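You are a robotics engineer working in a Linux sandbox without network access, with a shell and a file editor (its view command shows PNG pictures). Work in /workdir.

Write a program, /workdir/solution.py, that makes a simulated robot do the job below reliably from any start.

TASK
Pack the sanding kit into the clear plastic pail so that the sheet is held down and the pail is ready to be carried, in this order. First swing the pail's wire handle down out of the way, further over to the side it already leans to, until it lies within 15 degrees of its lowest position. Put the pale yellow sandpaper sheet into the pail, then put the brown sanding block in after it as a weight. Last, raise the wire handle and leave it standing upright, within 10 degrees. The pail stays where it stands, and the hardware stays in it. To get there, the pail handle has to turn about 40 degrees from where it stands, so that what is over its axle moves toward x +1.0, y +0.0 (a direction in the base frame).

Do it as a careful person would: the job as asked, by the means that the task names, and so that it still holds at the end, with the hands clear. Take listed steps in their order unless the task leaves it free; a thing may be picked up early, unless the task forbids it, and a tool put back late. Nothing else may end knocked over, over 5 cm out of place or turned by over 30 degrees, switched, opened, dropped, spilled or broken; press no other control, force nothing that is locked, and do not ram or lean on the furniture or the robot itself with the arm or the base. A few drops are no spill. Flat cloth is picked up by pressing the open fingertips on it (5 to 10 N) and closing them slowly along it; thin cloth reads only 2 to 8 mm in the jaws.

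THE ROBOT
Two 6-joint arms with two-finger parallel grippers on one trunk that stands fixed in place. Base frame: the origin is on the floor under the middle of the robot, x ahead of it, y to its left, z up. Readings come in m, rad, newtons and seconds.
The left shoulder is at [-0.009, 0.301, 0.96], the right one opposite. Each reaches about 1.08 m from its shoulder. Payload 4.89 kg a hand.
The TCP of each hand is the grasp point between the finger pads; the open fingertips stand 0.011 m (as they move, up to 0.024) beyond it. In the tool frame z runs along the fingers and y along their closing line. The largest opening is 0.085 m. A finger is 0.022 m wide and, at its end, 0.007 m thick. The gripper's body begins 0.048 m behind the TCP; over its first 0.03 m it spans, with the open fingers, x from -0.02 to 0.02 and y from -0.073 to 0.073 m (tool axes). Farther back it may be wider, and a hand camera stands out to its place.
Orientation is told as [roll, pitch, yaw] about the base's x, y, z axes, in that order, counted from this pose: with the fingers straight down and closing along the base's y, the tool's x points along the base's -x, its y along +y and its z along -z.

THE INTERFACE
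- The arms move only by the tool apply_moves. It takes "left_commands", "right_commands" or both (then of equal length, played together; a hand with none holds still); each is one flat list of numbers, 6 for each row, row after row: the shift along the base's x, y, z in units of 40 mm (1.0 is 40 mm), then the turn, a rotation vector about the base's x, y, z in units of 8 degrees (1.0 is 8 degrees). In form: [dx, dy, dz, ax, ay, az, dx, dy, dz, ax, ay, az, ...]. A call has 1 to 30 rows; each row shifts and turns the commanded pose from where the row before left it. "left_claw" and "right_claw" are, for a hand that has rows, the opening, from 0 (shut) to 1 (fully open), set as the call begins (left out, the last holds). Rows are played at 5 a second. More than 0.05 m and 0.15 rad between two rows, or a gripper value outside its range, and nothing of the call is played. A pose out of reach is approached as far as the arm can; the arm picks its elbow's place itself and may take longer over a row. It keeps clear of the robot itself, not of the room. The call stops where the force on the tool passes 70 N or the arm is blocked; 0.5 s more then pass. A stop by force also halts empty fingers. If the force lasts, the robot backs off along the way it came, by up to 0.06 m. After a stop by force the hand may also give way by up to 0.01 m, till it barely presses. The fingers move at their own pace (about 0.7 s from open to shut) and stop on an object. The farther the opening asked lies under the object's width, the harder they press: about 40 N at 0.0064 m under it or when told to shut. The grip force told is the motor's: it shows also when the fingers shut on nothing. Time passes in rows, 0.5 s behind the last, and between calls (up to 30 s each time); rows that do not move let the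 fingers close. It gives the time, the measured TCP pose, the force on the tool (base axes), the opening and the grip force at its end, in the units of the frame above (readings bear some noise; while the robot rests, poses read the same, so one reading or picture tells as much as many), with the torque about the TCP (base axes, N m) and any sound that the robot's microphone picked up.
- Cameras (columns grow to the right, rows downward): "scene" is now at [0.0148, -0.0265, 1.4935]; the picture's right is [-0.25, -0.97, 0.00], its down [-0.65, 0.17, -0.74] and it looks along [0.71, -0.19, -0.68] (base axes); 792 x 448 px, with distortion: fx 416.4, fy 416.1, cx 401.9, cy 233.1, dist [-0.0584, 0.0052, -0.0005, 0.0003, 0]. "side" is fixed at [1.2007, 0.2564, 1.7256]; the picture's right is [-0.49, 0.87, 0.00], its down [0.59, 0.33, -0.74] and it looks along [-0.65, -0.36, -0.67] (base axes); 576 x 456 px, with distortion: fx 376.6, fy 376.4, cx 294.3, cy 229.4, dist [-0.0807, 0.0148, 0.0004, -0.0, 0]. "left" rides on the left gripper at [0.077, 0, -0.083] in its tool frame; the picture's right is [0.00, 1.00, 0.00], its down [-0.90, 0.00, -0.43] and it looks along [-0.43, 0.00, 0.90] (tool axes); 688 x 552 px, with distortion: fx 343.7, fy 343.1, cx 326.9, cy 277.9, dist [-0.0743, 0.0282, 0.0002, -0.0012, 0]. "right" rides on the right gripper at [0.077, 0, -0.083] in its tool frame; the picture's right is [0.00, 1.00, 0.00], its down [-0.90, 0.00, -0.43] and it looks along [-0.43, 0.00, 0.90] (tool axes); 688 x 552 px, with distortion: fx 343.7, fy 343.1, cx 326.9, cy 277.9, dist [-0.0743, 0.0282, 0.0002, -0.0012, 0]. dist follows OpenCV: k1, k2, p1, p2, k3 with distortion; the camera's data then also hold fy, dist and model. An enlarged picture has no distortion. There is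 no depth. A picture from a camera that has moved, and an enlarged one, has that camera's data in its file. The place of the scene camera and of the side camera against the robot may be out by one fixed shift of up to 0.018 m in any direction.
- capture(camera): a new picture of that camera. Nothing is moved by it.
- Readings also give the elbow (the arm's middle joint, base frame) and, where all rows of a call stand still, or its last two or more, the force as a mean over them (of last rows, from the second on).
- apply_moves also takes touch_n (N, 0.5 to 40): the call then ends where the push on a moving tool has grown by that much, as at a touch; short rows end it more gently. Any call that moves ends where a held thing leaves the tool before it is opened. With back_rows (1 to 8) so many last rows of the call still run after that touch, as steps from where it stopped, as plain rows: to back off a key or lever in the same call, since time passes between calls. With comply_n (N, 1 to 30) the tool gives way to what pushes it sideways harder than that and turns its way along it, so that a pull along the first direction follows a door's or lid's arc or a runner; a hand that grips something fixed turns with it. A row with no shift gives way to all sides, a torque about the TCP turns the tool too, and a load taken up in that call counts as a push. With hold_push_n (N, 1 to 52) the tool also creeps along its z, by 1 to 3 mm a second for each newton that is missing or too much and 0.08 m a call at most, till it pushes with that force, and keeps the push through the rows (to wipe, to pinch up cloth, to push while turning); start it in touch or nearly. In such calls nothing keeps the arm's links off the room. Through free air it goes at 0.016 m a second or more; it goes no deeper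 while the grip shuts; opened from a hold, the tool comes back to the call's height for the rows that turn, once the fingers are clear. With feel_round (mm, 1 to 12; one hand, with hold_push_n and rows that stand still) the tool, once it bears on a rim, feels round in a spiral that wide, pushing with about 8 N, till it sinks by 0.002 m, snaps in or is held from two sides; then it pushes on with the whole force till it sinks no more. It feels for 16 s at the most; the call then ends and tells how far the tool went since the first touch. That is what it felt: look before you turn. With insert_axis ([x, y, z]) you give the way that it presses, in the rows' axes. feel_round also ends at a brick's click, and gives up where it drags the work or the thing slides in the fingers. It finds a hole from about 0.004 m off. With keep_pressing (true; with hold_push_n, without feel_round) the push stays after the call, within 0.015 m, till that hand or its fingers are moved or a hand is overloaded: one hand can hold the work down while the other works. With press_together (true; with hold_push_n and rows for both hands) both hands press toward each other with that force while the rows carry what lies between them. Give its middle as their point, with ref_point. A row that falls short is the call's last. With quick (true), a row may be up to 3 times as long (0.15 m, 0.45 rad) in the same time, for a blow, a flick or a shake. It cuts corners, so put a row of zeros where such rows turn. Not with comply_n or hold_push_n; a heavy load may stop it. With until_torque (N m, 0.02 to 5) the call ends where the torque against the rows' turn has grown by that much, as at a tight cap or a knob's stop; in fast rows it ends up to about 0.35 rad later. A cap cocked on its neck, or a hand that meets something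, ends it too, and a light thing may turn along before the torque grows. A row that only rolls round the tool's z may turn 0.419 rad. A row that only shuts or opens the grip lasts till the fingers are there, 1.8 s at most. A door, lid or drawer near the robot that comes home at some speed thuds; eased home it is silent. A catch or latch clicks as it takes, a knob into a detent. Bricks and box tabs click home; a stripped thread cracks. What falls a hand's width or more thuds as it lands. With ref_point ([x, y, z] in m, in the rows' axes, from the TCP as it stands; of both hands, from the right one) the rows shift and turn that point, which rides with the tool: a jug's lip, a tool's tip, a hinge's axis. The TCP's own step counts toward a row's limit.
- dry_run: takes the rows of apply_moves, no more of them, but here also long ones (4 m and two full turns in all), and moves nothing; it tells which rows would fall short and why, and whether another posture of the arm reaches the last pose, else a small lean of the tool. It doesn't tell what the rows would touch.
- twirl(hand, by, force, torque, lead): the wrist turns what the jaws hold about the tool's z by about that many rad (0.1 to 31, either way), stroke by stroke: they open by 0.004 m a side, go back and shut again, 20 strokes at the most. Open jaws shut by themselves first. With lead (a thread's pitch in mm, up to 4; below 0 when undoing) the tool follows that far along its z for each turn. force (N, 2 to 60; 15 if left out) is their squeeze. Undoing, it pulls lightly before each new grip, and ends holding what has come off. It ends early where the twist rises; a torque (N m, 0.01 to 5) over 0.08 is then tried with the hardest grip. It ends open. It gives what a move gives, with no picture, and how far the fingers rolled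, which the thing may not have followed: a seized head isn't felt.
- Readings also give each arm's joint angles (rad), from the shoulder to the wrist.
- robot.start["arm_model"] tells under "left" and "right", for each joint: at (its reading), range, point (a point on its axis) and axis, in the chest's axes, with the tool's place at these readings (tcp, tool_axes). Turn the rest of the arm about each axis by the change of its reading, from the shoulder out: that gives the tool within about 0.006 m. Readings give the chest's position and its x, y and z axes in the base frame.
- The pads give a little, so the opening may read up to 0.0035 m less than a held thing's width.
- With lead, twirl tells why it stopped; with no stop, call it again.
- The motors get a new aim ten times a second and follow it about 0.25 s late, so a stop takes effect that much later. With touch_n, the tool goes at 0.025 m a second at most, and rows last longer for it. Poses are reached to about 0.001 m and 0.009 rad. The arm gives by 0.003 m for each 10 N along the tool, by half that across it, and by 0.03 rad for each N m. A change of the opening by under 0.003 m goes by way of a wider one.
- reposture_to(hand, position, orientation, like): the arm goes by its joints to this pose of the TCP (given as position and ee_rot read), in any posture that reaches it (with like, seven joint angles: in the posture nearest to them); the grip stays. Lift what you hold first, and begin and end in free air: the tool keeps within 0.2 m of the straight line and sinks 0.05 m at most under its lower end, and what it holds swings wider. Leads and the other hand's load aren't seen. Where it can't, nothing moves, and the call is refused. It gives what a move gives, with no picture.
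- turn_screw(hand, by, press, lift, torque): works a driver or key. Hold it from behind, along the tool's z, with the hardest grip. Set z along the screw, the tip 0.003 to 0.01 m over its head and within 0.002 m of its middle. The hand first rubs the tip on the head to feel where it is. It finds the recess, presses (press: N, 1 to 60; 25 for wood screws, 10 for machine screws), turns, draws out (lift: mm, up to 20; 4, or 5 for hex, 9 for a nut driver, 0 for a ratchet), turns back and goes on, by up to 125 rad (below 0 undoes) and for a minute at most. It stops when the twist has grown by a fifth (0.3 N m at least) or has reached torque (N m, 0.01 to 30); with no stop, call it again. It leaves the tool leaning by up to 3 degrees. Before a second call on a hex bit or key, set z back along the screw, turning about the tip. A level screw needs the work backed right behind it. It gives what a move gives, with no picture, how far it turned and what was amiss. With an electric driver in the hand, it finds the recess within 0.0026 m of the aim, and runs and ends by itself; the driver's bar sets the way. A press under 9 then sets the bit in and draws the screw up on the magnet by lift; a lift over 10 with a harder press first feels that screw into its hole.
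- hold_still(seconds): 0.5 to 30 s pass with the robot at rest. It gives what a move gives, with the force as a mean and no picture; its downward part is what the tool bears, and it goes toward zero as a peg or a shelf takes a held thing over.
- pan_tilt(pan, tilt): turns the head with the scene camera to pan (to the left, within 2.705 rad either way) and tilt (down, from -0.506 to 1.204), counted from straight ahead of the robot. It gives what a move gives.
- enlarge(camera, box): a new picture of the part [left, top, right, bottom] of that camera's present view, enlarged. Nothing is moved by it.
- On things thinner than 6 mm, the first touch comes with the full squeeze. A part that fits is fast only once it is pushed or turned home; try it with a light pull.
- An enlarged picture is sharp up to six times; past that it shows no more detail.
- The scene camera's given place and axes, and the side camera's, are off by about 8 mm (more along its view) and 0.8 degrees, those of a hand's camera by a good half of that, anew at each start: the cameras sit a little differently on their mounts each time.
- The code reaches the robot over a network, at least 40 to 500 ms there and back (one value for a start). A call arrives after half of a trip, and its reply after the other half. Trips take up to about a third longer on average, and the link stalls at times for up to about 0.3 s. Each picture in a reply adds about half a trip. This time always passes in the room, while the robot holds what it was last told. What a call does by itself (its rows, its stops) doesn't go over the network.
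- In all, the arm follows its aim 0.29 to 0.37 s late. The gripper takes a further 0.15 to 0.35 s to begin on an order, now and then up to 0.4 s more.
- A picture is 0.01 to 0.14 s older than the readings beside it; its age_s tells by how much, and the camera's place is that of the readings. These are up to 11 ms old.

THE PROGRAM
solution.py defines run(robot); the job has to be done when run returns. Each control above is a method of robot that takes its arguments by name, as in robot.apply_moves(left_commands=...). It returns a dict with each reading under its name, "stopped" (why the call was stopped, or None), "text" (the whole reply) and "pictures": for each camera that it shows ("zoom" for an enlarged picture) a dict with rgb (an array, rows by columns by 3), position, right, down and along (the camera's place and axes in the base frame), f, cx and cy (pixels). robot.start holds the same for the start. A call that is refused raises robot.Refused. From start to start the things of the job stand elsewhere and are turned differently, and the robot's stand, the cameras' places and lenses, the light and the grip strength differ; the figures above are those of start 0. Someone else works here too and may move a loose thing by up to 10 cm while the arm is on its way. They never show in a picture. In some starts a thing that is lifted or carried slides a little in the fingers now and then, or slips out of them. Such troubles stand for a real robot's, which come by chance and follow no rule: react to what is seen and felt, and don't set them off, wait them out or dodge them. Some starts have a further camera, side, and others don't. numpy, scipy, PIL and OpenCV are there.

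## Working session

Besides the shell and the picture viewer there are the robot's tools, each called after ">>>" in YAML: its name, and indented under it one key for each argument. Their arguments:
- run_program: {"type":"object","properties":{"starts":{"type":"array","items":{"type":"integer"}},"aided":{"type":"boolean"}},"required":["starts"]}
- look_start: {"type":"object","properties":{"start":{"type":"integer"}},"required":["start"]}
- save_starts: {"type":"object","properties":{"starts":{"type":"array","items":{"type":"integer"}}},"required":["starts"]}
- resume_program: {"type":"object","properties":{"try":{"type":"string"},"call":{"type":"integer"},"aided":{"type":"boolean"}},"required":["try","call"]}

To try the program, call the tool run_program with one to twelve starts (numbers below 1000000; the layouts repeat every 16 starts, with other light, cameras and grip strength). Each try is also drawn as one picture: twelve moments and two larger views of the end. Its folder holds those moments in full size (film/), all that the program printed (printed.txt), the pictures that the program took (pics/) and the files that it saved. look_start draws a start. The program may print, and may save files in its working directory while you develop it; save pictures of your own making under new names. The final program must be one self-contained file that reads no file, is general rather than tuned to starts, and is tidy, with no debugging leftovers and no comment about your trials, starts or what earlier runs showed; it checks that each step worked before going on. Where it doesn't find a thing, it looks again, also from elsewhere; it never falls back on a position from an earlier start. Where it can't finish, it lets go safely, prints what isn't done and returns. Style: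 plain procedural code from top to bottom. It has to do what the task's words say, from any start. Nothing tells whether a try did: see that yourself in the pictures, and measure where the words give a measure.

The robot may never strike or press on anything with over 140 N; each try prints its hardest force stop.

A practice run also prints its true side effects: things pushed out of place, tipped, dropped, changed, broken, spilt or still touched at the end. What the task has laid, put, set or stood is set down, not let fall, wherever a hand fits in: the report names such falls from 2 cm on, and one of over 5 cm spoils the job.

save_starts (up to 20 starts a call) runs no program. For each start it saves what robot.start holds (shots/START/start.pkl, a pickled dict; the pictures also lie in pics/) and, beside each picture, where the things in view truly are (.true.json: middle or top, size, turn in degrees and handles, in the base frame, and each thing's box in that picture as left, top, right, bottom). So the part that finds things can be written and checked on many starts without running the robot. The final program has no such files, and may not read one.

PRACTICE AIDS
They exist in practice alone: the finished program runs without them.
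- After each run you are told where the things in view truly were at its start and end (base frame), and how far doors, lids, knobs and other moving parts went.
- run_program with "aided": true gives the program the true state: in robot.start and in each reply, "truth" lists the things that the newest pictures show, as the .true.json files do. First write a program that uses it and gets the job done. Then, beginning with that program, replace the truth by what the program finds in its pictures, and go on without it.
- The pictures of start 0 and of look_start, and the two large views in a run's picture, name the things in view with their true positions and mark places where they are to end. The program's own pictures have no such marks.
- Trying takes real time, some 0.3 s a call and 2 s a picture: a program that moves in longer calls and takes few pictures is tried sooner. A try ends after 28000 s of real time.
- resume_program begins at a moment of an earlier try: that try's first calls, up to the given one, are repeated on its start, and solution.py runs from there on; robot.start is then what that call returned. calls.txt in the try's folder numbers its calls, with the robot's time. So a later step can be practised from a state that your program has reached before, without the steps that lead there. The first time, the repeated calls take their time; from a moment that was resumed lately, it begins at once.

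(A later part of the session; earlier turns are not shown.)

>>> run_program:
  starts: [1000,1001,1002,1003,1004,1005,1006,1007,1008,1009,1010,1011]

```text
start 1000: the program ran to its end; ended at 220 s after 95 calls; force stops 0; side effects: none; picture: runs/018_start1000/film.png
truly, at the start (base frame, m): pail handle middle [0.592, -0.197, 1.203], turned to 35.0 degrees (shut -80.0, open 80.0); sandpaper sheet middle [0.89, 0.07, 0.9]; clear pail middle [0.52, -0.195, 1.012], turned 88.0 degrees; sanding block middle [0.603, 0.218, 0.915], turned -142.0 degrees; angle bracket middle [0.488, -0.254, 0.934], turned 110.0 degrees; number 3 battery pack middle [0.52, -0.395, 0.925], turned -170.0 degrees; coach bolt middle [0.466, -0.153, 0.916], turned 82.0 degrees
truly, at the end (base frame, m): pail handle middle [0.523, -0.195, 1.226], turned to 1.2 degrees (shut -80.0, open 80.0); sandpaper sheet middle [0.518, -0.177, 0.913]; clear pail middle [0.52, -0.195, 1.012], turned 88.0 degrees; sanding block middle [0.524, -0.173, 0.927], turned -92.0 degrees; number 2 battery pack middle [0.425, -0.485, 0.925], turned 95.0 degrees; water pump pliers middle [0.524, -0.574, 0.908], turned 170.0 degrees; number 1 battery pack middle [0.6, -0.485, 0.925], turned 172.0 degrees; impact driver direction switch middle [0.486, -0.736, 0.931], slid to 0.0 (shut -0.005, open 0.005); impact driver chuck middle [0.545, -0.724, 0.93], turned to 0.0 degrees (shut 0.0, open 360.0); impact driver middle [0.468, -0.756, 0.933], turned -22.0 degrees; impact driver trigger middle [0.495, -0.76, 0.932], slid to -0.0 (shut 0.0, open 0.008); number 3 battery pack middle [0.52, -0.395, 0.925], turned -170.0 degrees
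truly, parts that move: pail handle turns from -80 (shut) to 80 (open) degrees: 35 at the start, 1.2 to 80 on the way, 1.2 at the end; tape measure lock slides from 0 (shut) to 10 (open) mm: 0 at the start, 0 to 0 on the way, 0 at the end; impact driver direction switch slides from -5 (shut) to 5 (open) mm: 0 at the start, 0 to 0 on the way, 0 at the end; impact driver chuck turns from 0 (shut) to 360 (open) degrees: 0 at the start, 0 to 0 on the way, 0 at the end; impact driver trigger slides from 0 (shut) to 8 (open) mm: -0 at the start, -0 to -0 on the way, -0 at the end
The kit is packed and the handle stands upright.

start 1001: the program ran to its end; ended at 187 s after 95 calls; force stops 0; side effects: none; picture: runs/018_start1001/film.png
truly, at the start (base frame, m): pail handle middle [0.592, -0.147, 1.203], turned to 35.0 degrees (shut -80.0, open 80.0); sandpaper sheet middle [0.89, 0.12, 0.9]; clear pail middle [0.52, -0.145, 1.012], turned 88.0 degrees; sanding block middle [0.543, 0.169, 0.915], turned -14.0 degrees
truly, at the end (base frame, m): pail handle middle [0.525, -0.144, 1.226], turned to 0.8 degrees (shut -80.0, open 80.0); sandpaper sheet middle [0.524, -0.127, 0.91]; clear pail middle [0.523, -0.144, 1.012], turned 88.0 degrees; sanding block middle [0.526, -0.122, 0.927], turned 91.0 degrees; impact driver direction switch middle [0.487, -0.685, 0.931], slid to 0.0 (shut -0.005, open 0.005); impact driver chuck middle [0.545, -0.674, 0.93], turned to 0.0 degrees (shut 0.0, open 360.0); impact driver middle [0.468, -0.706, 0.933], turned -22.0 degrees; impact driver trigger middle [0.495, -0.71, 0.932], slid to -0.0 (shut 0.0, open 0.008); water pump pliers middle [0.524, -0.524, 0.908], turned 170.0 degrees; number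 2 battery pack middle [0.425, -0.435, 0.925], turned 95.0 degrees; number 1 battery pack middle [0.6, -0.435, 0.925], turned 172.0 degrees
truly, parts that move: pail handle turns from -80 (shut) to 80 (open) degrees: 35 at the start, 0.8 to 80 on the way, 0.8 at the end; tape measure lock slides from 0 (shut) to 10 (open) mm: 0 at the start, 0 to 0 on the way, 0 at the end; tape measure hook slides from 0 (shut) to 1000 (open) mm: -0 at the start, -0 to -0 on the way, -0 at the end; impact driver direction switch slides from -5 (shut) to 5 (open) mm: 0 at the start, 0 to 0 on the way, 0 at the end; impact driver chuck turns from 0 (shut) to 360 (open) degrees: 0 at the start, 0 to 0 on the way, 0 at the end; impact driver trigger slides from 0 (shut) to 8 (open) mm: -0 at the start, -0 to -0 on the way, -0 at the end
The kit is packed and the handle stands upright.

start 1002: the program ran to its end; ended at 257 s after 124 calls; force stops 0; side effects: none; picture: runs/018_start1002/film.png
truly, at the start (base frame, m): pail handle middle [0.592, -0.147, 1.203], turned to 35.0 degrees (shut -80.0, open 80.0); sandpaper sheet middle [0.89, 0.12, 0.9]; clear pail middle [0.52, -0.145, 1.012], turned 88.0 degrees; sanding block middle [0.399, 0.229, 0.915], turned -157.0 degrees
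truly, at the end (base frame, m): pail handle middle [0.525, -0.144, 1.226], turned to 0.9 degrees (shut -80.0, open 80.0); sandpaper sheet middle [0.53, -0.129, 0.909]; clear pail middle [0.523, -0.144, 1.012], turned 88.0 degrees; sanding block middle [0.529, -0.127, 0.928], turned -92.0 degrees; impact driver direction switch middle [0.487, -0.685, 0.931], slid to 0.0 (shut -0.005, open 0.005); impact driver chuck middle [0.545, -0.674, 0.93], turned to 0.0 degrees (shut 0.0, open 360.0); impact driver middle [0.468, -0.706, 0.933], turned -22.0 degrees; impact driver trigger middle [0.495, -0.71, 0.932], slid to -0.0 (shut 0.0, open 0.008); water pump pliers middle [0.524, -0.524, 0.908], turned 170.0 degrees; number 2 battery pack middle [0.425, -0.435, 0.925], turned 95.0 degrees; number 1 battery pack middle [0.6, -0.435, 0.925], turned 172.0 degrees
truly, parts that move: pail handle turns from -80 (shut) to 80 (open) degrees: 35 at the start, 0.9 to 80 on the way, 0.9 at the end; tape measure lock slides from 0 (shut) to 10 (open) mm: 0 at the start, 0 to 0 on the way, 0 at the end; tape measure hook slides from 0 (shut) to 1000 (open) mm: -0 at the start, -0 to -0 on the way, -0 at the end; impact driver direction switch slides from -5 (shut) to 5 (open) mm: 0 at the start, 0 to 0 on the way, 0 at the end; impact driver chuck turns from 0 (shut) to 360 (open) degrees: 0 at the start, 0 to 0 on the way, 0 at the end; impact driver trigger slides from 0 (shut) to 8 (open) mm: -0 at the start, -0 to -0 on the way, -0 at the end
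Looking again: the load is not in the fingers.
The kit is packed and the handle stands upright.

start 1003: the program ran to its end; ended at 184 s after 95 calls; force stops 0; side effects: none; picture: runs/018_start1003/film.png
truly, at the start (base frame, m): pail handle middle [0.592, -0.197, 1.203], turned to 35.0 degrees (shut -80.0, open 80.0); sandpaper sheet middle [0.89, 0.07, 0.9]; clear pail middle [0.52, -0.195, 1.012], turned 88.0 degrees; sanding block middle [0.643, 0.114, 0.915], turned 13.0 degrees; angle bracket middle [0.488, -0.254, 0.934], turned 110.0 degrees; number 3 battery pack middle [0.52, -0.395, 0.925], turned -170.0 degrees
truly, at the end (base frame, m): pail handle middle [0.526, -0.194, 1.226], turned to -1.0 degrees (shut -80.0, open 80.0); sandpaper sheet middle [0.523, -0.177, 0.911]; clear pail middle [0.528, -0.194, 1.012], turned 88.0 degrees; sanding block middle [0.531, -0.174, 0.927], turned 88.0 degrees; number 2 battery pack middle [0.425, -0.485, 0.925], turned 95.0 degrees; water pump pliers middle [0.524, -0.574, 0.908], turned 170.0 degrees; number 1 battery pack middle [0.6, -0.485, 0.925], turned 172.0 degrees; impact driver direction switch middle [0.486, -0.736, 0.931], slid to 0.0 (shut -0.005, open 0.005); impact driver chuck middle [0.545, -0.724, 0.93], turned to 0.0 degrees (shut 0.0, open 360.0); impact driver middle [0.468, -0.756, 0.933], turned -22.0 degrees; impact driver trigger middle [0.495, -0.76, 0.932], slid to -0.0 (shut 0.0, open 0.008); number 3 battery pack middle [0.52, -0.395, 0.925], turned -170.0 degrees
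truly, parts that move: pail handle turns from -80 (shut) to 80 (open) degrees: 35 at the start, -1 to 80 on the way, -1 at the end; tape measure lock slides from 0 (shut) to 10 (open) mm: 0 at the start, 0 to 0 on the way, 0 at the end; tape measure hook slides from 0 (shut) to 1000 (open) mm: -0 at the start, -0 to -0 on the way, -0 at the end; impact driver direction switch slides from -5 (shut) to 5 (open) mm: 0 at the start, 0 to 0 on the way, 0 at the end; impact driver chuck turns from 0 (shut) to 360 (open) degrees: 0 at the start, 0 to 0 on the way, 0 at the end; impact driver trigger slides from 0 (shut) to 8 (open) mm: -0 at the start, -0 to -0 on the way, -0 at the end
The kit is packed and the handle stands upright.

start 1004: the program ran to its end; ended at 234 s after 95 calls; force stops 0; side effects: none; picture: runs/018_start1004/film.png
truly, at the start (base frame, m): pail handle middle [0.592, -0.197, 1.203], turned to 35.0 degrees (shut -80.0, open 80.0); sandpaper sheet middle [0.89, 0.07, 0.9]; clear pail middle [0.52, -0.195, 1.012], turned 88.0 degrees; sanding block middle [0.598, 0.18, 0.915], turned -15.0 degrees; angle bracket middle [0.488, -0.254, 0.934], turned 110.0 degrees; number 3 battery pack middle [0.52, -0.395, 0.925], turned -170.0 degrees; coach bolt middle [0.466, -0.153, 0.916], turned 82.0 degrees
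truly, at the end (base frame, m): pail handle middle [0.527, -0.197, 1.226], turned to 0.9 degrees (shut -80.0, open 80.0); sandpaper sheet middle [0.525, -0.177, 0.911]; clear pail middle [0.525, -0.197, 1.012], turned 87.0 degrees; sanding block middle [0.531, -0.179, 0.93], turned 89.0 degrees; number 2 battery pack middle [0.425, -0.485, 0.925], turned 95.0 degrees; water pump pliers middle [0.524, -0.574, 0.908], turned 170.0 degrees; number 1 battery pack middle [0.6, -0.485, 0.925], turned 172.0 degrees; impact driver direction switch middle [0.486, -0.736, 0.931], slid to 0.0 (shut -0.005, open 0.005); impact driver chuck middle [0.545, -0.724, 0.93], turned to 0.0 degrees (shut 0.0, open 360.0); impact driver middle [0.468, -0.756, 0.933], turned -22.0 degrees; impact driver trigger middle [0.495, -0.76, 0.932], slid to -0.0 (shut 0.0, open 0.008); number 3 battery pack middle [0.52, -0.395, 0.925], turned -170.0 degrees
truly, parts that move: pail handle turns from -80 (shut) to 80 (open) degrees: 35 at the start, 0.9 to 80 on the way, 0.9 at the end; tape measure lock slides from 0 (shut) to 10 (open) mm: 0 at the start, 0 to 0 on the way, 0 at the end; tape measure hook slides from 0 (shut) to 1000 (open) mm: -0 at the start, -0 to -0 on the way, -0 at the end; impact driver direction switch slides from -5 (shut) to 5 (open) mm: 0 at the start, 0 to 0 on the way, 0 at the end; impact driver chuck turns from 0 (shut) to 360 (open) degrees: 0 at the start, 0 to 0 on the way, 0 at the end; impact driver trigger slides from 0 (shut) to 8 (open) mm: -0 at the start, -0 to -0 on the way, -0 at the end
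The kit is packed and the handle stands upright.

start 1005: the program ran to its end; ended at 197 s after 96 calls; force stops 0; side effects: none; picture: runs/018_start1005/film.png
truly, at the start (base frame, m): pail handle middle [0.592, -0.197, 1.203], turned to 35.0 degrees (shut -80.0, open 80.0); sandpaper sheet middle [0.89, 0.07, 0.9]; clear pail middle [0.52, -0.195, 1.012], turned 88.0 degrees; sanding block middle [0.444, 0.131, 0.915], turned 110.0 degrees; angle bracket middle [0.488, -0.254, 0.934], turned 110.0 degrees; number 3 battery pack middle [0.52, -0.395, 0.925], turned -170.0 degrees; coach bolt middle [0.466, -0.153, 0.916], turned 82.0 degrees
truly, at the end (base frame, m): pail handle middle [0.529, -0.197, 1.226], turned to 1.6 degrees (shut -80.0, open 80.0); sandpaper sheet middle [0.527, -0.177, 0.912]; clear pail middle [0.525, -0.197, 1.012], turned 88.0 degrees; sanding block middle [0.532, -0.176, 0.93], turned 88.0 degrees; number 2 battery pack middle [0.425, -0.485, 0.925], turned 95.0 degrees; water pump pliers middle [0.524, -0.574, 0.908], turned 170.0 degrees; number 1 battery pack middle [0.6, -0.485, 0.925], turned 172.0 degrees; impact driver direction switch middle [0.486, -0.736, 0.931], slid to 0.0 (shut -0.005, open 0.005); impact driver chuck middle [0.545, -0.724, 0.93], turned to 0.0 degrees (shut 0.0, open 360.0); impact driver middle [0.468, -0.756, 0.933], turned -22.0 degrees; impact driver trigger middle [0.495, -0.76, 0.932], slid to -0.0 (shut 0.0, open 0.008); number 3 battery pack middle [0.52, -0.395, 0.925], turned -170.0 degrees
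truly, parts that move: pail handle turns from -80 (shut) to 80 (open) degrees: 35 at the start, 1.6 to 80 on the way, 1.6 at the end; tape measure lock slides from 0 (shut) to 10 (open) mm: 0 at the start, 0 to 0 on the way, 0 at the end; tape measure hook slides from 0 (shut) to 1000 (open) mm: -0 at the start, -0 to -0 on the way, -0 at the end; impact driver direction switch slides from -5 (shut) to 5 (open) mm: 0 at the start, 0 to 0 on the way, 0 at the end; impact driver chuck turns from 0 (shut) to 360 (open) degrees: 0 at the start, 0 to 0 on the way, 0 at the end; impact driver trigger slides from 0 (shut) to 8 (open) mm: -0 at the start, -0 to -0 on the way, -0 at the end
The kit is packed and the handle stands upright.

start 1006: the program ran to its end; ended at 204 s after 96 calls; force stops 0; side effects: none; picture: runs/018_start1006/film.png
truly, at the start (base frame, m): pail handle middle [0.592, -0.197, 1.203], turned to 35.0 degrees (shut -80.0, open 80.0); sandpaper sheet middle [0.89, 0.07, 0.9]; clear pail middle [0.52, -0.195, 1.012], turned 88.0 degrees; sanding block middle [0.563, 0.19, 0.915], turned 36.0 degrees; coach bolt middle [0.466, -0.153, 0.916], turned 82.0 degrees
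truly, at the end (base frame, m): pail handle middle [0.526, -0.195, 1.226], turned to 2.1 degrees (shut -80.0, open 80.0); sandpaper sheet middle [0.516, -0.176, 0.911]; clear pail middle [0.521, -0.195, 1.012], turned 88.0 degrees; sanding block middle [0.531, -0.178, 0.927], turned 88.0 degrees; number 2 battery pack middle [0.425, -0.485, 0.925], turned 95.0 degrees; water pump pliers middle [0.524, -0.574, 0.908], turned 170.0 degrees; number 1 battery pack middle [0.6, -0.485, 0.925], turned 172.0 degrees; impact driver direction switch middle [0.487, -0.735, 0.931], slid to 0.0 (shut -0.005, open 0.005); impact driver chuck middle [0.545, -0.724, 0.93], turned to 0.0 degrees (shut 0.0, open 360.0); impact driver middle [0.468, -0.756, 0.933], turned -22.0 degrees; impact driver trigger middle [0.495, -0.76, 0.932], slid to -0.0 (shut 0.0, open 0.008); number 3 battery pack middle [0.52, -0.395, 0.925], turned -170.0 degrees
truly, parts that move: pail handle turns from -80 (shut) to 80 (open) degrees: 35 at the start, 2.1 to 80 on the way, 2.1 at the end; tape measure lock slides from 0 (shut) to 10 (open) mm: 0 at the start, 0 to 0 on the way, 0 at the end; tape measure hook slides from 0 (shut) to 1000 (open) mm: -0 at the start, -0 to -0 on the way, -0 at the end; impact driver direction switch slides from -5 (shut) to 5 (open) mm: 0 at the start, 0 to 0 on the way, 0 at the end; impact driver chuck turns from 0 (shut) to 360 (open) degrees: 0 at the start, 0 to 0 on the way, 0 at the end; impact driver trigger slides from 0 (shut) to 8 (open) mm: -0 at the start, -0 to -0 on the way, -0 at the end
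The kit is packed and the handle stands upright.

start 1007: the program ran to its end; ended at 303 s after 136 calls; force stops 0; side effects: none; picture: runs/018_start1007/film.png
truly, at the start (base frame, m): pail handle middle [0.592, -0.147, 1.203], turned to 35.0 degrees (shut -80.0, open 80.0); sandpaper sheet middle [0.89, 0.12, 0.9]; clear pail middle [0.52, -0.145, 1.012], turned 88.0 degrees; sanding block middle [0.659, 0.239, 0.915], turned 138.0 degrees
truly, at the end (base frame, m): pail handle middle [0.525, -0.145, 1.226], turned to 0.3 degrees (shut -80.0, open 80.0); sandpaper sheet middle [0.523, -0.128, 0.913]; clear pail middle [0.525, -0.145, 1.012], turned 88.0 degrees; sanding block middle [0.532, -0.126, 0.927], turned 88.0 degrees; impact driver direction switch middle [0.486, -0.686, 0.931], slid to 0.0 (shut -0.005, open 0.005); impact driver chuck middle [0.545, -0.674, 0.93], turned to 0.0 degrees (shut 0.0, open 360.0); impact driver middle [0.468, -0.706, 0.933], turned -22.0 degrees; impact driver trigger middle [0.495, -0.71, 0.932], slid to -0.0 (shut 0.0, open 0.008); water pump pliers middle [0.524, -0.524, 0.908], turned 170.0 degrees; number 2 battery pack middle [0.425, -0.435, 0.925], turned 95.0 degrees; number 1 battery pack middle [0.6, -0.435, 0.925], turned 172.0 degrees
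truly, parts that move: pail handle turns from -80 (shut) to 80 (open) degrees: 35 at the start, 0.3 to 80 on the way, 0.3 at the end; tape measure lock slides from 0 (shut) to 10 (open) mm: 0 at the start, 0 to 0 on the way, 0 at the end; tape measure hook slides from 0 (shut) to 1000 (open) mm: -0 at the start, -0 to -0 on the way, -0 at the end; impact driver direction switch slides from -5 (shut) to 5 (open) mm: 0 at the start, 0 to 0 on the way, 0 at the end; impact driver chuck turns from 0 (shut) to 360 (open) degrees: 0 at the start, 0 to 0 on the way, 0 at the end; impact driver trigger slides from 0 (shut) to 8 (open) mm: -0 at the start, -0 to -0 on the way, -0 at the end; cordless drill chuck turns from 0 (shut) to 360 (open) degrees: 0 at the start, 0 to 0 on the way, 0 at the end
Looking again: the left hand did not arrive: stopped in row 3 (left hand): the held thing left the tool; the commanded pose is now the measured one.
Looking again: the left hand did not arrive: stopped in row 10 (left hand): the held thing left the tool; the commanded pose is now the measured one.
The kit is packed and the handle stands upright.

start 1008: the program ran to its end; ended at 200 s after 95 calls; force stops 0; side effects: none; picture: runs/018_start1008/film.png
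truly, at the start (base frame, m): pail handle middle [0.642, -0.247, 1.203], turned to 35.0 degrees (shut -80.0, open 80.0); sandpaper sheet middle [0.94, 0.02, 0.9]; clear pail middle [0.57, -0.245, 1.012], turned 88.0 degrees; sanding block middle [0.635, 0.11, 0.915], turned 176.0 degrees
truly, at the end (base frame, m): pail handle middle [0.574, -0.244, 1.226], turned to 0.3 degrees (shut -80.0, open 80.0); sandpaper sheet middle [0.569, -0.224, 0.909]; clear pail middle [0.573, -0.244, 1.012], turned 88.0 degrees; sanding block middle [0.572, -0.222, 0.928], turned -92.0 degrees; number 2 battery pack middle [0.475, -0.535, 0.925], turned 95.0 degrees; number 3 battery pack middle [0.57, -0.445, 0.925], turned -170.0 degrees; water pump pliers middle [0.574, -0.624, 0.908], turned 170.0 degrees; number 1 battery pack middle [0.65, -0.535, 0.925], turned 172.0 degrees; impact driver direction switch middle [0.537, -0.785, 0.931], slid to 0.0 (shut -0.005, open 0.005); impact driver middle [0.518, -0.806, 0.933], turned -22.0 degrees
truly, parts that move: pail handle turns from -80 (shut) to 80 (open) degrees: 35 at the start, 0.3 to 80 on the way, 0.3 at the end; tape measure lock slides from 0 (shut) to 10 (open) mm: 0 at the start, 0 to 0 on the way, 0 at the end; tape measure hook slides from 0 (shut) to 1000 (open) mm: -0 at the start, -0 to -0 on the way, -0 at the end; impact driver direction switch slides from -5 (shut) to 5 (open) mm: 0 at the start, 0 to 0 on the way, 0 at the end
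The kit is packed and the handle stands upright.

start 1009: the program ran to its end; ended at 189 s after 96 calls; force stops 0; side effects: none; picture: runs/018_start1009/film.png
truly, at the start (base frame, m): pail handle middle [0.642, -0.247, 1.203], turned to 35.0 degrees (shut -80.0, open 80.0); sandpaper sheet middle [0.94, 0.02, 0.9]; clear pail middle [0.57, -0.245, 1.012], turned 88.0 degrees; sanding block middle [0.625, 0.109, 0.915], turned -72.0 degrees
truly, at the end (base frame, m): pail handle middle [0.577, -0.245, 1.226], turned to -1.4 degrees (shut -80.0, open 80.0); sandpaper sheet middle [0.581, -0.226, 0.911]; clear pail middle [0.58, -0.245, 1.012], turned 88.0 degrees; sanding block middle [0.586, -0.222, 0.93], turned -90.0 degrees; number 2 battery pack middle [0.475, -0.535, 0.925], turned 95.0 degrees; number 3 battery pack middle [0.57, -0.445, 0.925], turned -170.0 degrees; water pump pliers middle [0.574, -0.624, 0.908], turned 170.0 degrees; number 1 battery pack middle [0.65, -0.535, 0.925], turned 172.0 degrees; impact driver direction switch middle [0.537, -0.785, 0.931], slid to 0.0 (shut -0.005, open 0.005)
truly, parts that move: pail handle turns from -80 (shut) to 80 (open) degrees: 35 at the start, -1.6 to 80 on the way, -1.4 at the end; tape measure lock slides from 0 (shut) to 10 (open) mm: 0 at the start, 0 to 0 on the way, 0 at the end; tape measure hook slides from 0 (shut) to 1000 (open) mm: -0 at the start, -0 to -0 on the way, -0 at the end; impact driver direction switch slides from -5 (shut) to 5 (open) mm: 0 at the start, 0 to 0 on the way, 0 at the end
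The kit is packed and the handle stands upright.

start 1010: the program ran to its end; ended at 195 s after 96 calls; force stops 0; side effects: none; picture: runs/018_start1010/film.png
truly, at the start (base frame, m): pail handle middle [0.592, -0.197, 1.203], turned to 35.0 degrees (shut -80.0, open 80.0); sandpaper sheet middle [0.89, 0.07, 0.9]; clear pail middle [0.52, -0.195, 1.012], turned 88.0 degrees; sanding block middle [0.631, 0.137, 0.915], turned 31.0 degrees
truly, at the end (base frame, m): pail handle middle [0.52, -0.193, 1.226], turned to 0.1 degrees (shut -80.0, open 80.0); sandpaper sheet middle [0.526, -0.175, 0.911]; clear pail middle [0.52, -0.193, 1.012], turned 88.0 degrees; sanding block middle [0.521, -0.172, 0.926], turned 89.0 degrees; number 2 battery pack middle [0.425, -0.485, 0.925], turned 95.0 degrees; water pump pliers middle [0.524, -0.574, 0.908], turned 170.0 degrees; number 1 battery pack middle [0.6, -0.485, 0.925], turned 172.0 degrees; impact driver direction switch middle [0.487, -0.735, 0.931], slid to 0.0 (shut -0.005, open 0.005); impact driver chuck middle [0.545, -0.724, 0.93], turned to 0.0 degrees (shut 0.0, open 360.0); impact driver middle [0.468, -0.756, 0.933], turned -22.0 degrees; impact driver trigger middle [0.495, -0.76, 0.932], slid to -0.0 (shut 0.0, open 0.008); number 3 battery pack middle [0.52, -0.395, 0.925], turned -170.0 degrees
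truly, parts that move: pail handle turns from -80 (shut) to 80 (open) degrees: 35 at the start, 0.1 to 80 on the way, 0.1 at the end; tape measure lock slides from 0 (shut) to 10 (open) mm: 0 at the start, 0 to 0 on the way, 0 at the end; impact driver direction switch slides from -5 (shut) to 5 (open) mm: 0 at the start, 0 to 0 on the way, 0 at the end; impact driver chuck turns from 0 (shut) to 360 (open) degrees: 0 at the start, 0 to 0 on the way, 0 at the end; impact driver trigger slides from 0 (shut) to 8 (open) mm: -0 at the start, -0 to -0 on the way, -0 at the end
The kit is packed and the handle stands upright.

start 1011: the program ran to its end; ended at 215 s after 104 calls; force stops 0; side effects: none; picture: runs/018_start1011/film.png
truly, at the start (base frame, m): pail handle middle [0.592, -0.147, 1.203], turned to 35.0 degrees (shut -80.0, open 80.0); sandpaper sheet middle [0.89, 0.12, 0.9]; clear pail middle [0.52, -0.145, 1.012], turned 88.0 degrees; sanding block middle [0.735, 0.19, 0.915], turned -10.0 degrees; angle bracket middle [0.488, -0.204, 0.934], turned 110.0 degrees; number 3 battery pack middle [0.52, -0.345, 0.925], turned -170.0 degrees; number 2 battery pack middle [0.425, -0.435, 0.925], turned 95.0 degrees
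truly, at the end (base frame, m): pail handle middle [0.524, -0.146, 1.226], turned to -0.5 degrees (shut -80.0, open 80.0); sandpaper sheet middle [0.52, -0.128, 0.908]; clear pail middle [0.525, -0.146, 1.012], turned 88.0 degrees; sanding block middle [0.535, -0.128, 0.925], turned 88.0 degrees; impact driver direction switch middle [0.486, -0.686, 0.931], slid to 0.0 (shut -0.005, open 0.005); impact driver chuck middle [0.545, -0.674, 0.93], turned to 0.0 degrees (shut 0.0, open 360.0); impact driver middle [0.468, -0.706, 0.933], turned -22.0 degrees; impact driver trigger middle [0.495, -0.71, 0.932], slid to -0.0 (shut 0.0, open 0.008); water pump pliers middle [0.524, -0.524, 0.908], turned 170.0 degrees; number 2 battery pack middle [0.425, -0.435, 0.925], turned 95.0 degrees; number 1 battery pack middle [0.6, -0.435, 0.925], turned 172.0 degrees
truly, parts that move: pail handle turns from -80 (shut) to 80 (open) degrees: 35 at the start, -0.5 to 80 on the way, -0.5 at the end; tape measure lock slides from 0 (shut) to 10 (open) mm: 0 at the start, 0 to 0 on the way, 0 at the end; tape measure hook slides from 0 (shut) to 1000 (open) mm: -0 at the start, -0 to -0 on the way, -0 at the end; impact driver direction switch slides from -5 (shut) to 5 (open) mm: 0 at the start, 0 to 0 on the way, 0 at the end; impact driver chuck turns from 0 (shut) to 360 (open) degrees: 0 at the start, 0 to 0 on the way, 0 at the end; impact driver trigger slides from 0 (shut) to 8 (open) mm: -0 at the start, -0 to -0 on the way, -0 at the end; cordless drill chuck turns from 0 (shut) to 360 (open) degrees: 0 at the start, 0 to 0 on the way, 0 at the end
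The kit is packed and the handle stands upright.
```

View /workdir/runs/018_start1007/film.png

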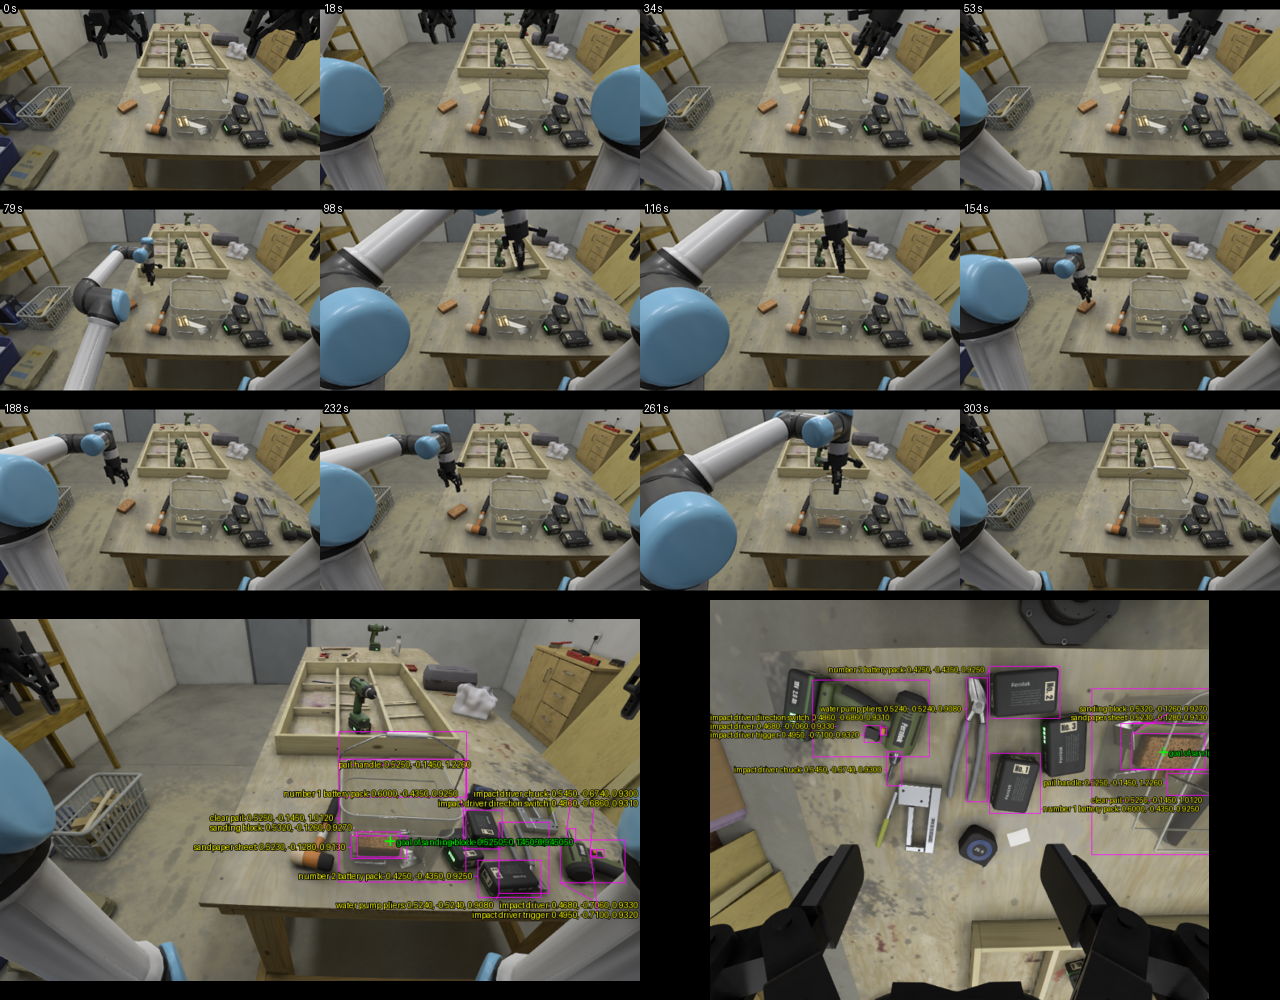

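```bash
cd /workdir && head -5 runs/018_start1002/calls.txt | cut -c1-200; for r in 1002 1007; do echo == $r; sed -n '62,82p' runs/018_start$r/calls.txt | cut -c1-170; done; ls runs/018_start1002/pics | tr '\n' ' ' | sed 's/[0-9]*_[a-z]*.json//g' | cut -c1-900
```

```text
1 0.2 s capture
2 0.6 s capture
3 2.4 s apply_moves
4 2.6 s capture
5 3.0 s capture
== 1002
62 126.8 s capture
63 133.4 s apply_moves
64 133.6 s capture
65 136.3 s apply_moves
66 137.4 s apply_moves
67 140.2 s apply_moves
68 140.4 s capture
69 142.6 s apply_moves
70 142.9 s capture
71 144.8 s apply_moves
72 145.1 s capture
73 151.6 s apply_moves
74 151.9 s capture
75 153.1 s apply_moves
76 155.7 s apply_moves
77 157.5 s apply_moves
78 159.0 s apply_moves
79 160.6 s apply_moves
80 163.8 s apply_moves
81 165.1 s apply_moves
82 168.3 s apply_moves
== 1007
62 133.9 s capture
63 143.8 s apply_moves
64 144.9 s apply_moves
65 145.3 s capture
66 146.9 s apply_moves
67 149.4 s apply_moves
68 151.4 s apply_moves
69 153.9 s apply_moves
70 155.7 s apply_moves
71 159.0 s apply_moves
72 160.4 s apply_moves
73 163.3 s apply_moves
74 163.7 s capture
75 165.4 s apply_moves
76 165.8 s capture
77 172.5 s apply_moves
78 172.8 s capture
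79 175.0 s apply_moves
80 175.3 s capture
81 177.6 s apply_moves
82 177.9 s capture
 000_left.png  000_right.png  000_scene.png  000_side.png  001_left.png  002_right.png  004_left.png  005_right.png  008_left.png  009_right.png  011_left.png  012_right.png  015_left.png  016_right.png  020_right.png  022_right.png  025_right.png  034_right.png  036_right.png  040_left.png  043_left.png  045_left.png  048_left.png  061_left.png  067_left.png  070_left.png  073_left.png  075_left.png  077_left.png  080_left.png  084_left.png  087_left.png  089_left.png  092_left.png  102_left.png  105_left.png  107_left.png  110_left.png  112_left.png  115_left.png  122_left.png  128_left.png  130_left.png  134_right.png  136_right.png  138_right.png  147_right.png  150_right.png 
```

```bash
cd /workdir && sed -n '76,106p' runs/018_start1002/calls.txt | tr '\n' ';'; echo; ls runs/018_start1002/pics/*.png | xargs -n1 basename | sed -n '24,46p' | tr '\n' ' '; python - <<'E'
from PIL import Image, ImageDraw
import glob,os,json
fs=sorted(glob.glob('runs/018_start1002/pics/*_left.png'))
fs=[f for f in fs if int(os.path.basename(f)[:3])>=66][:16]
W,H=320,256
m=Image.new('RGB',(W*4,H*4))
for k,f in enumerate(fs):
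    im=Image.open(f).convert('RGB').resize((W,H)); ImageDraw.Draw(im).text((3,3),os.path.basename(f),fill=(0,255,0)); m.paste(im,(W*(k%4),H*(k//4)))
m.save('m.png')
E
```

```text
76 155.7 s apply_moves;77 157.5 s apply_moves;78 159.0 s apply_moves;79 160.6 s apply_moves;80 163.8 s apply_moves;81 165.1 s apply_moves;82 168.3 s apply_moves;83 168.5 s capture;84 170.1 s apply_moves;85 170.3 s capture;86 177.1 s apply_moves;87 177.3 s capture;88 179.3 s apply_moves;89 179.5 s capture;90 182.6 s apply_moves;91 182.8 s capture;92 190.8 s apply_moves;93 191.1 s capture;94 192.3 s apply_moves;95 194.7 s apply_moves;96 196.5 s apply_moves;97 198.0 s apply_moves;98 202.0 s apply_moves;99 202.2 s capture;100 205.8 s apply_moves;101 212.0 s apply_moves;102 213.7 s apply_moves;103 216.5 s apply_moves;104 216.7 s capture;105 218.7 s apply_moves;106 218.9 s capture;
061_left.png 067_left.png 070_left.png 073_left.png 075_left.png 077_left.png 080_left.png 084_left.png 087_left.png 089_left.png 092_left.png 102_left.png 105_left.png 107_left.png 110_left.png 112_left.png 115_left.png 122_left.png 128_left.png 130_left.png 134_right.png 136_right.png 138_right.png 
```

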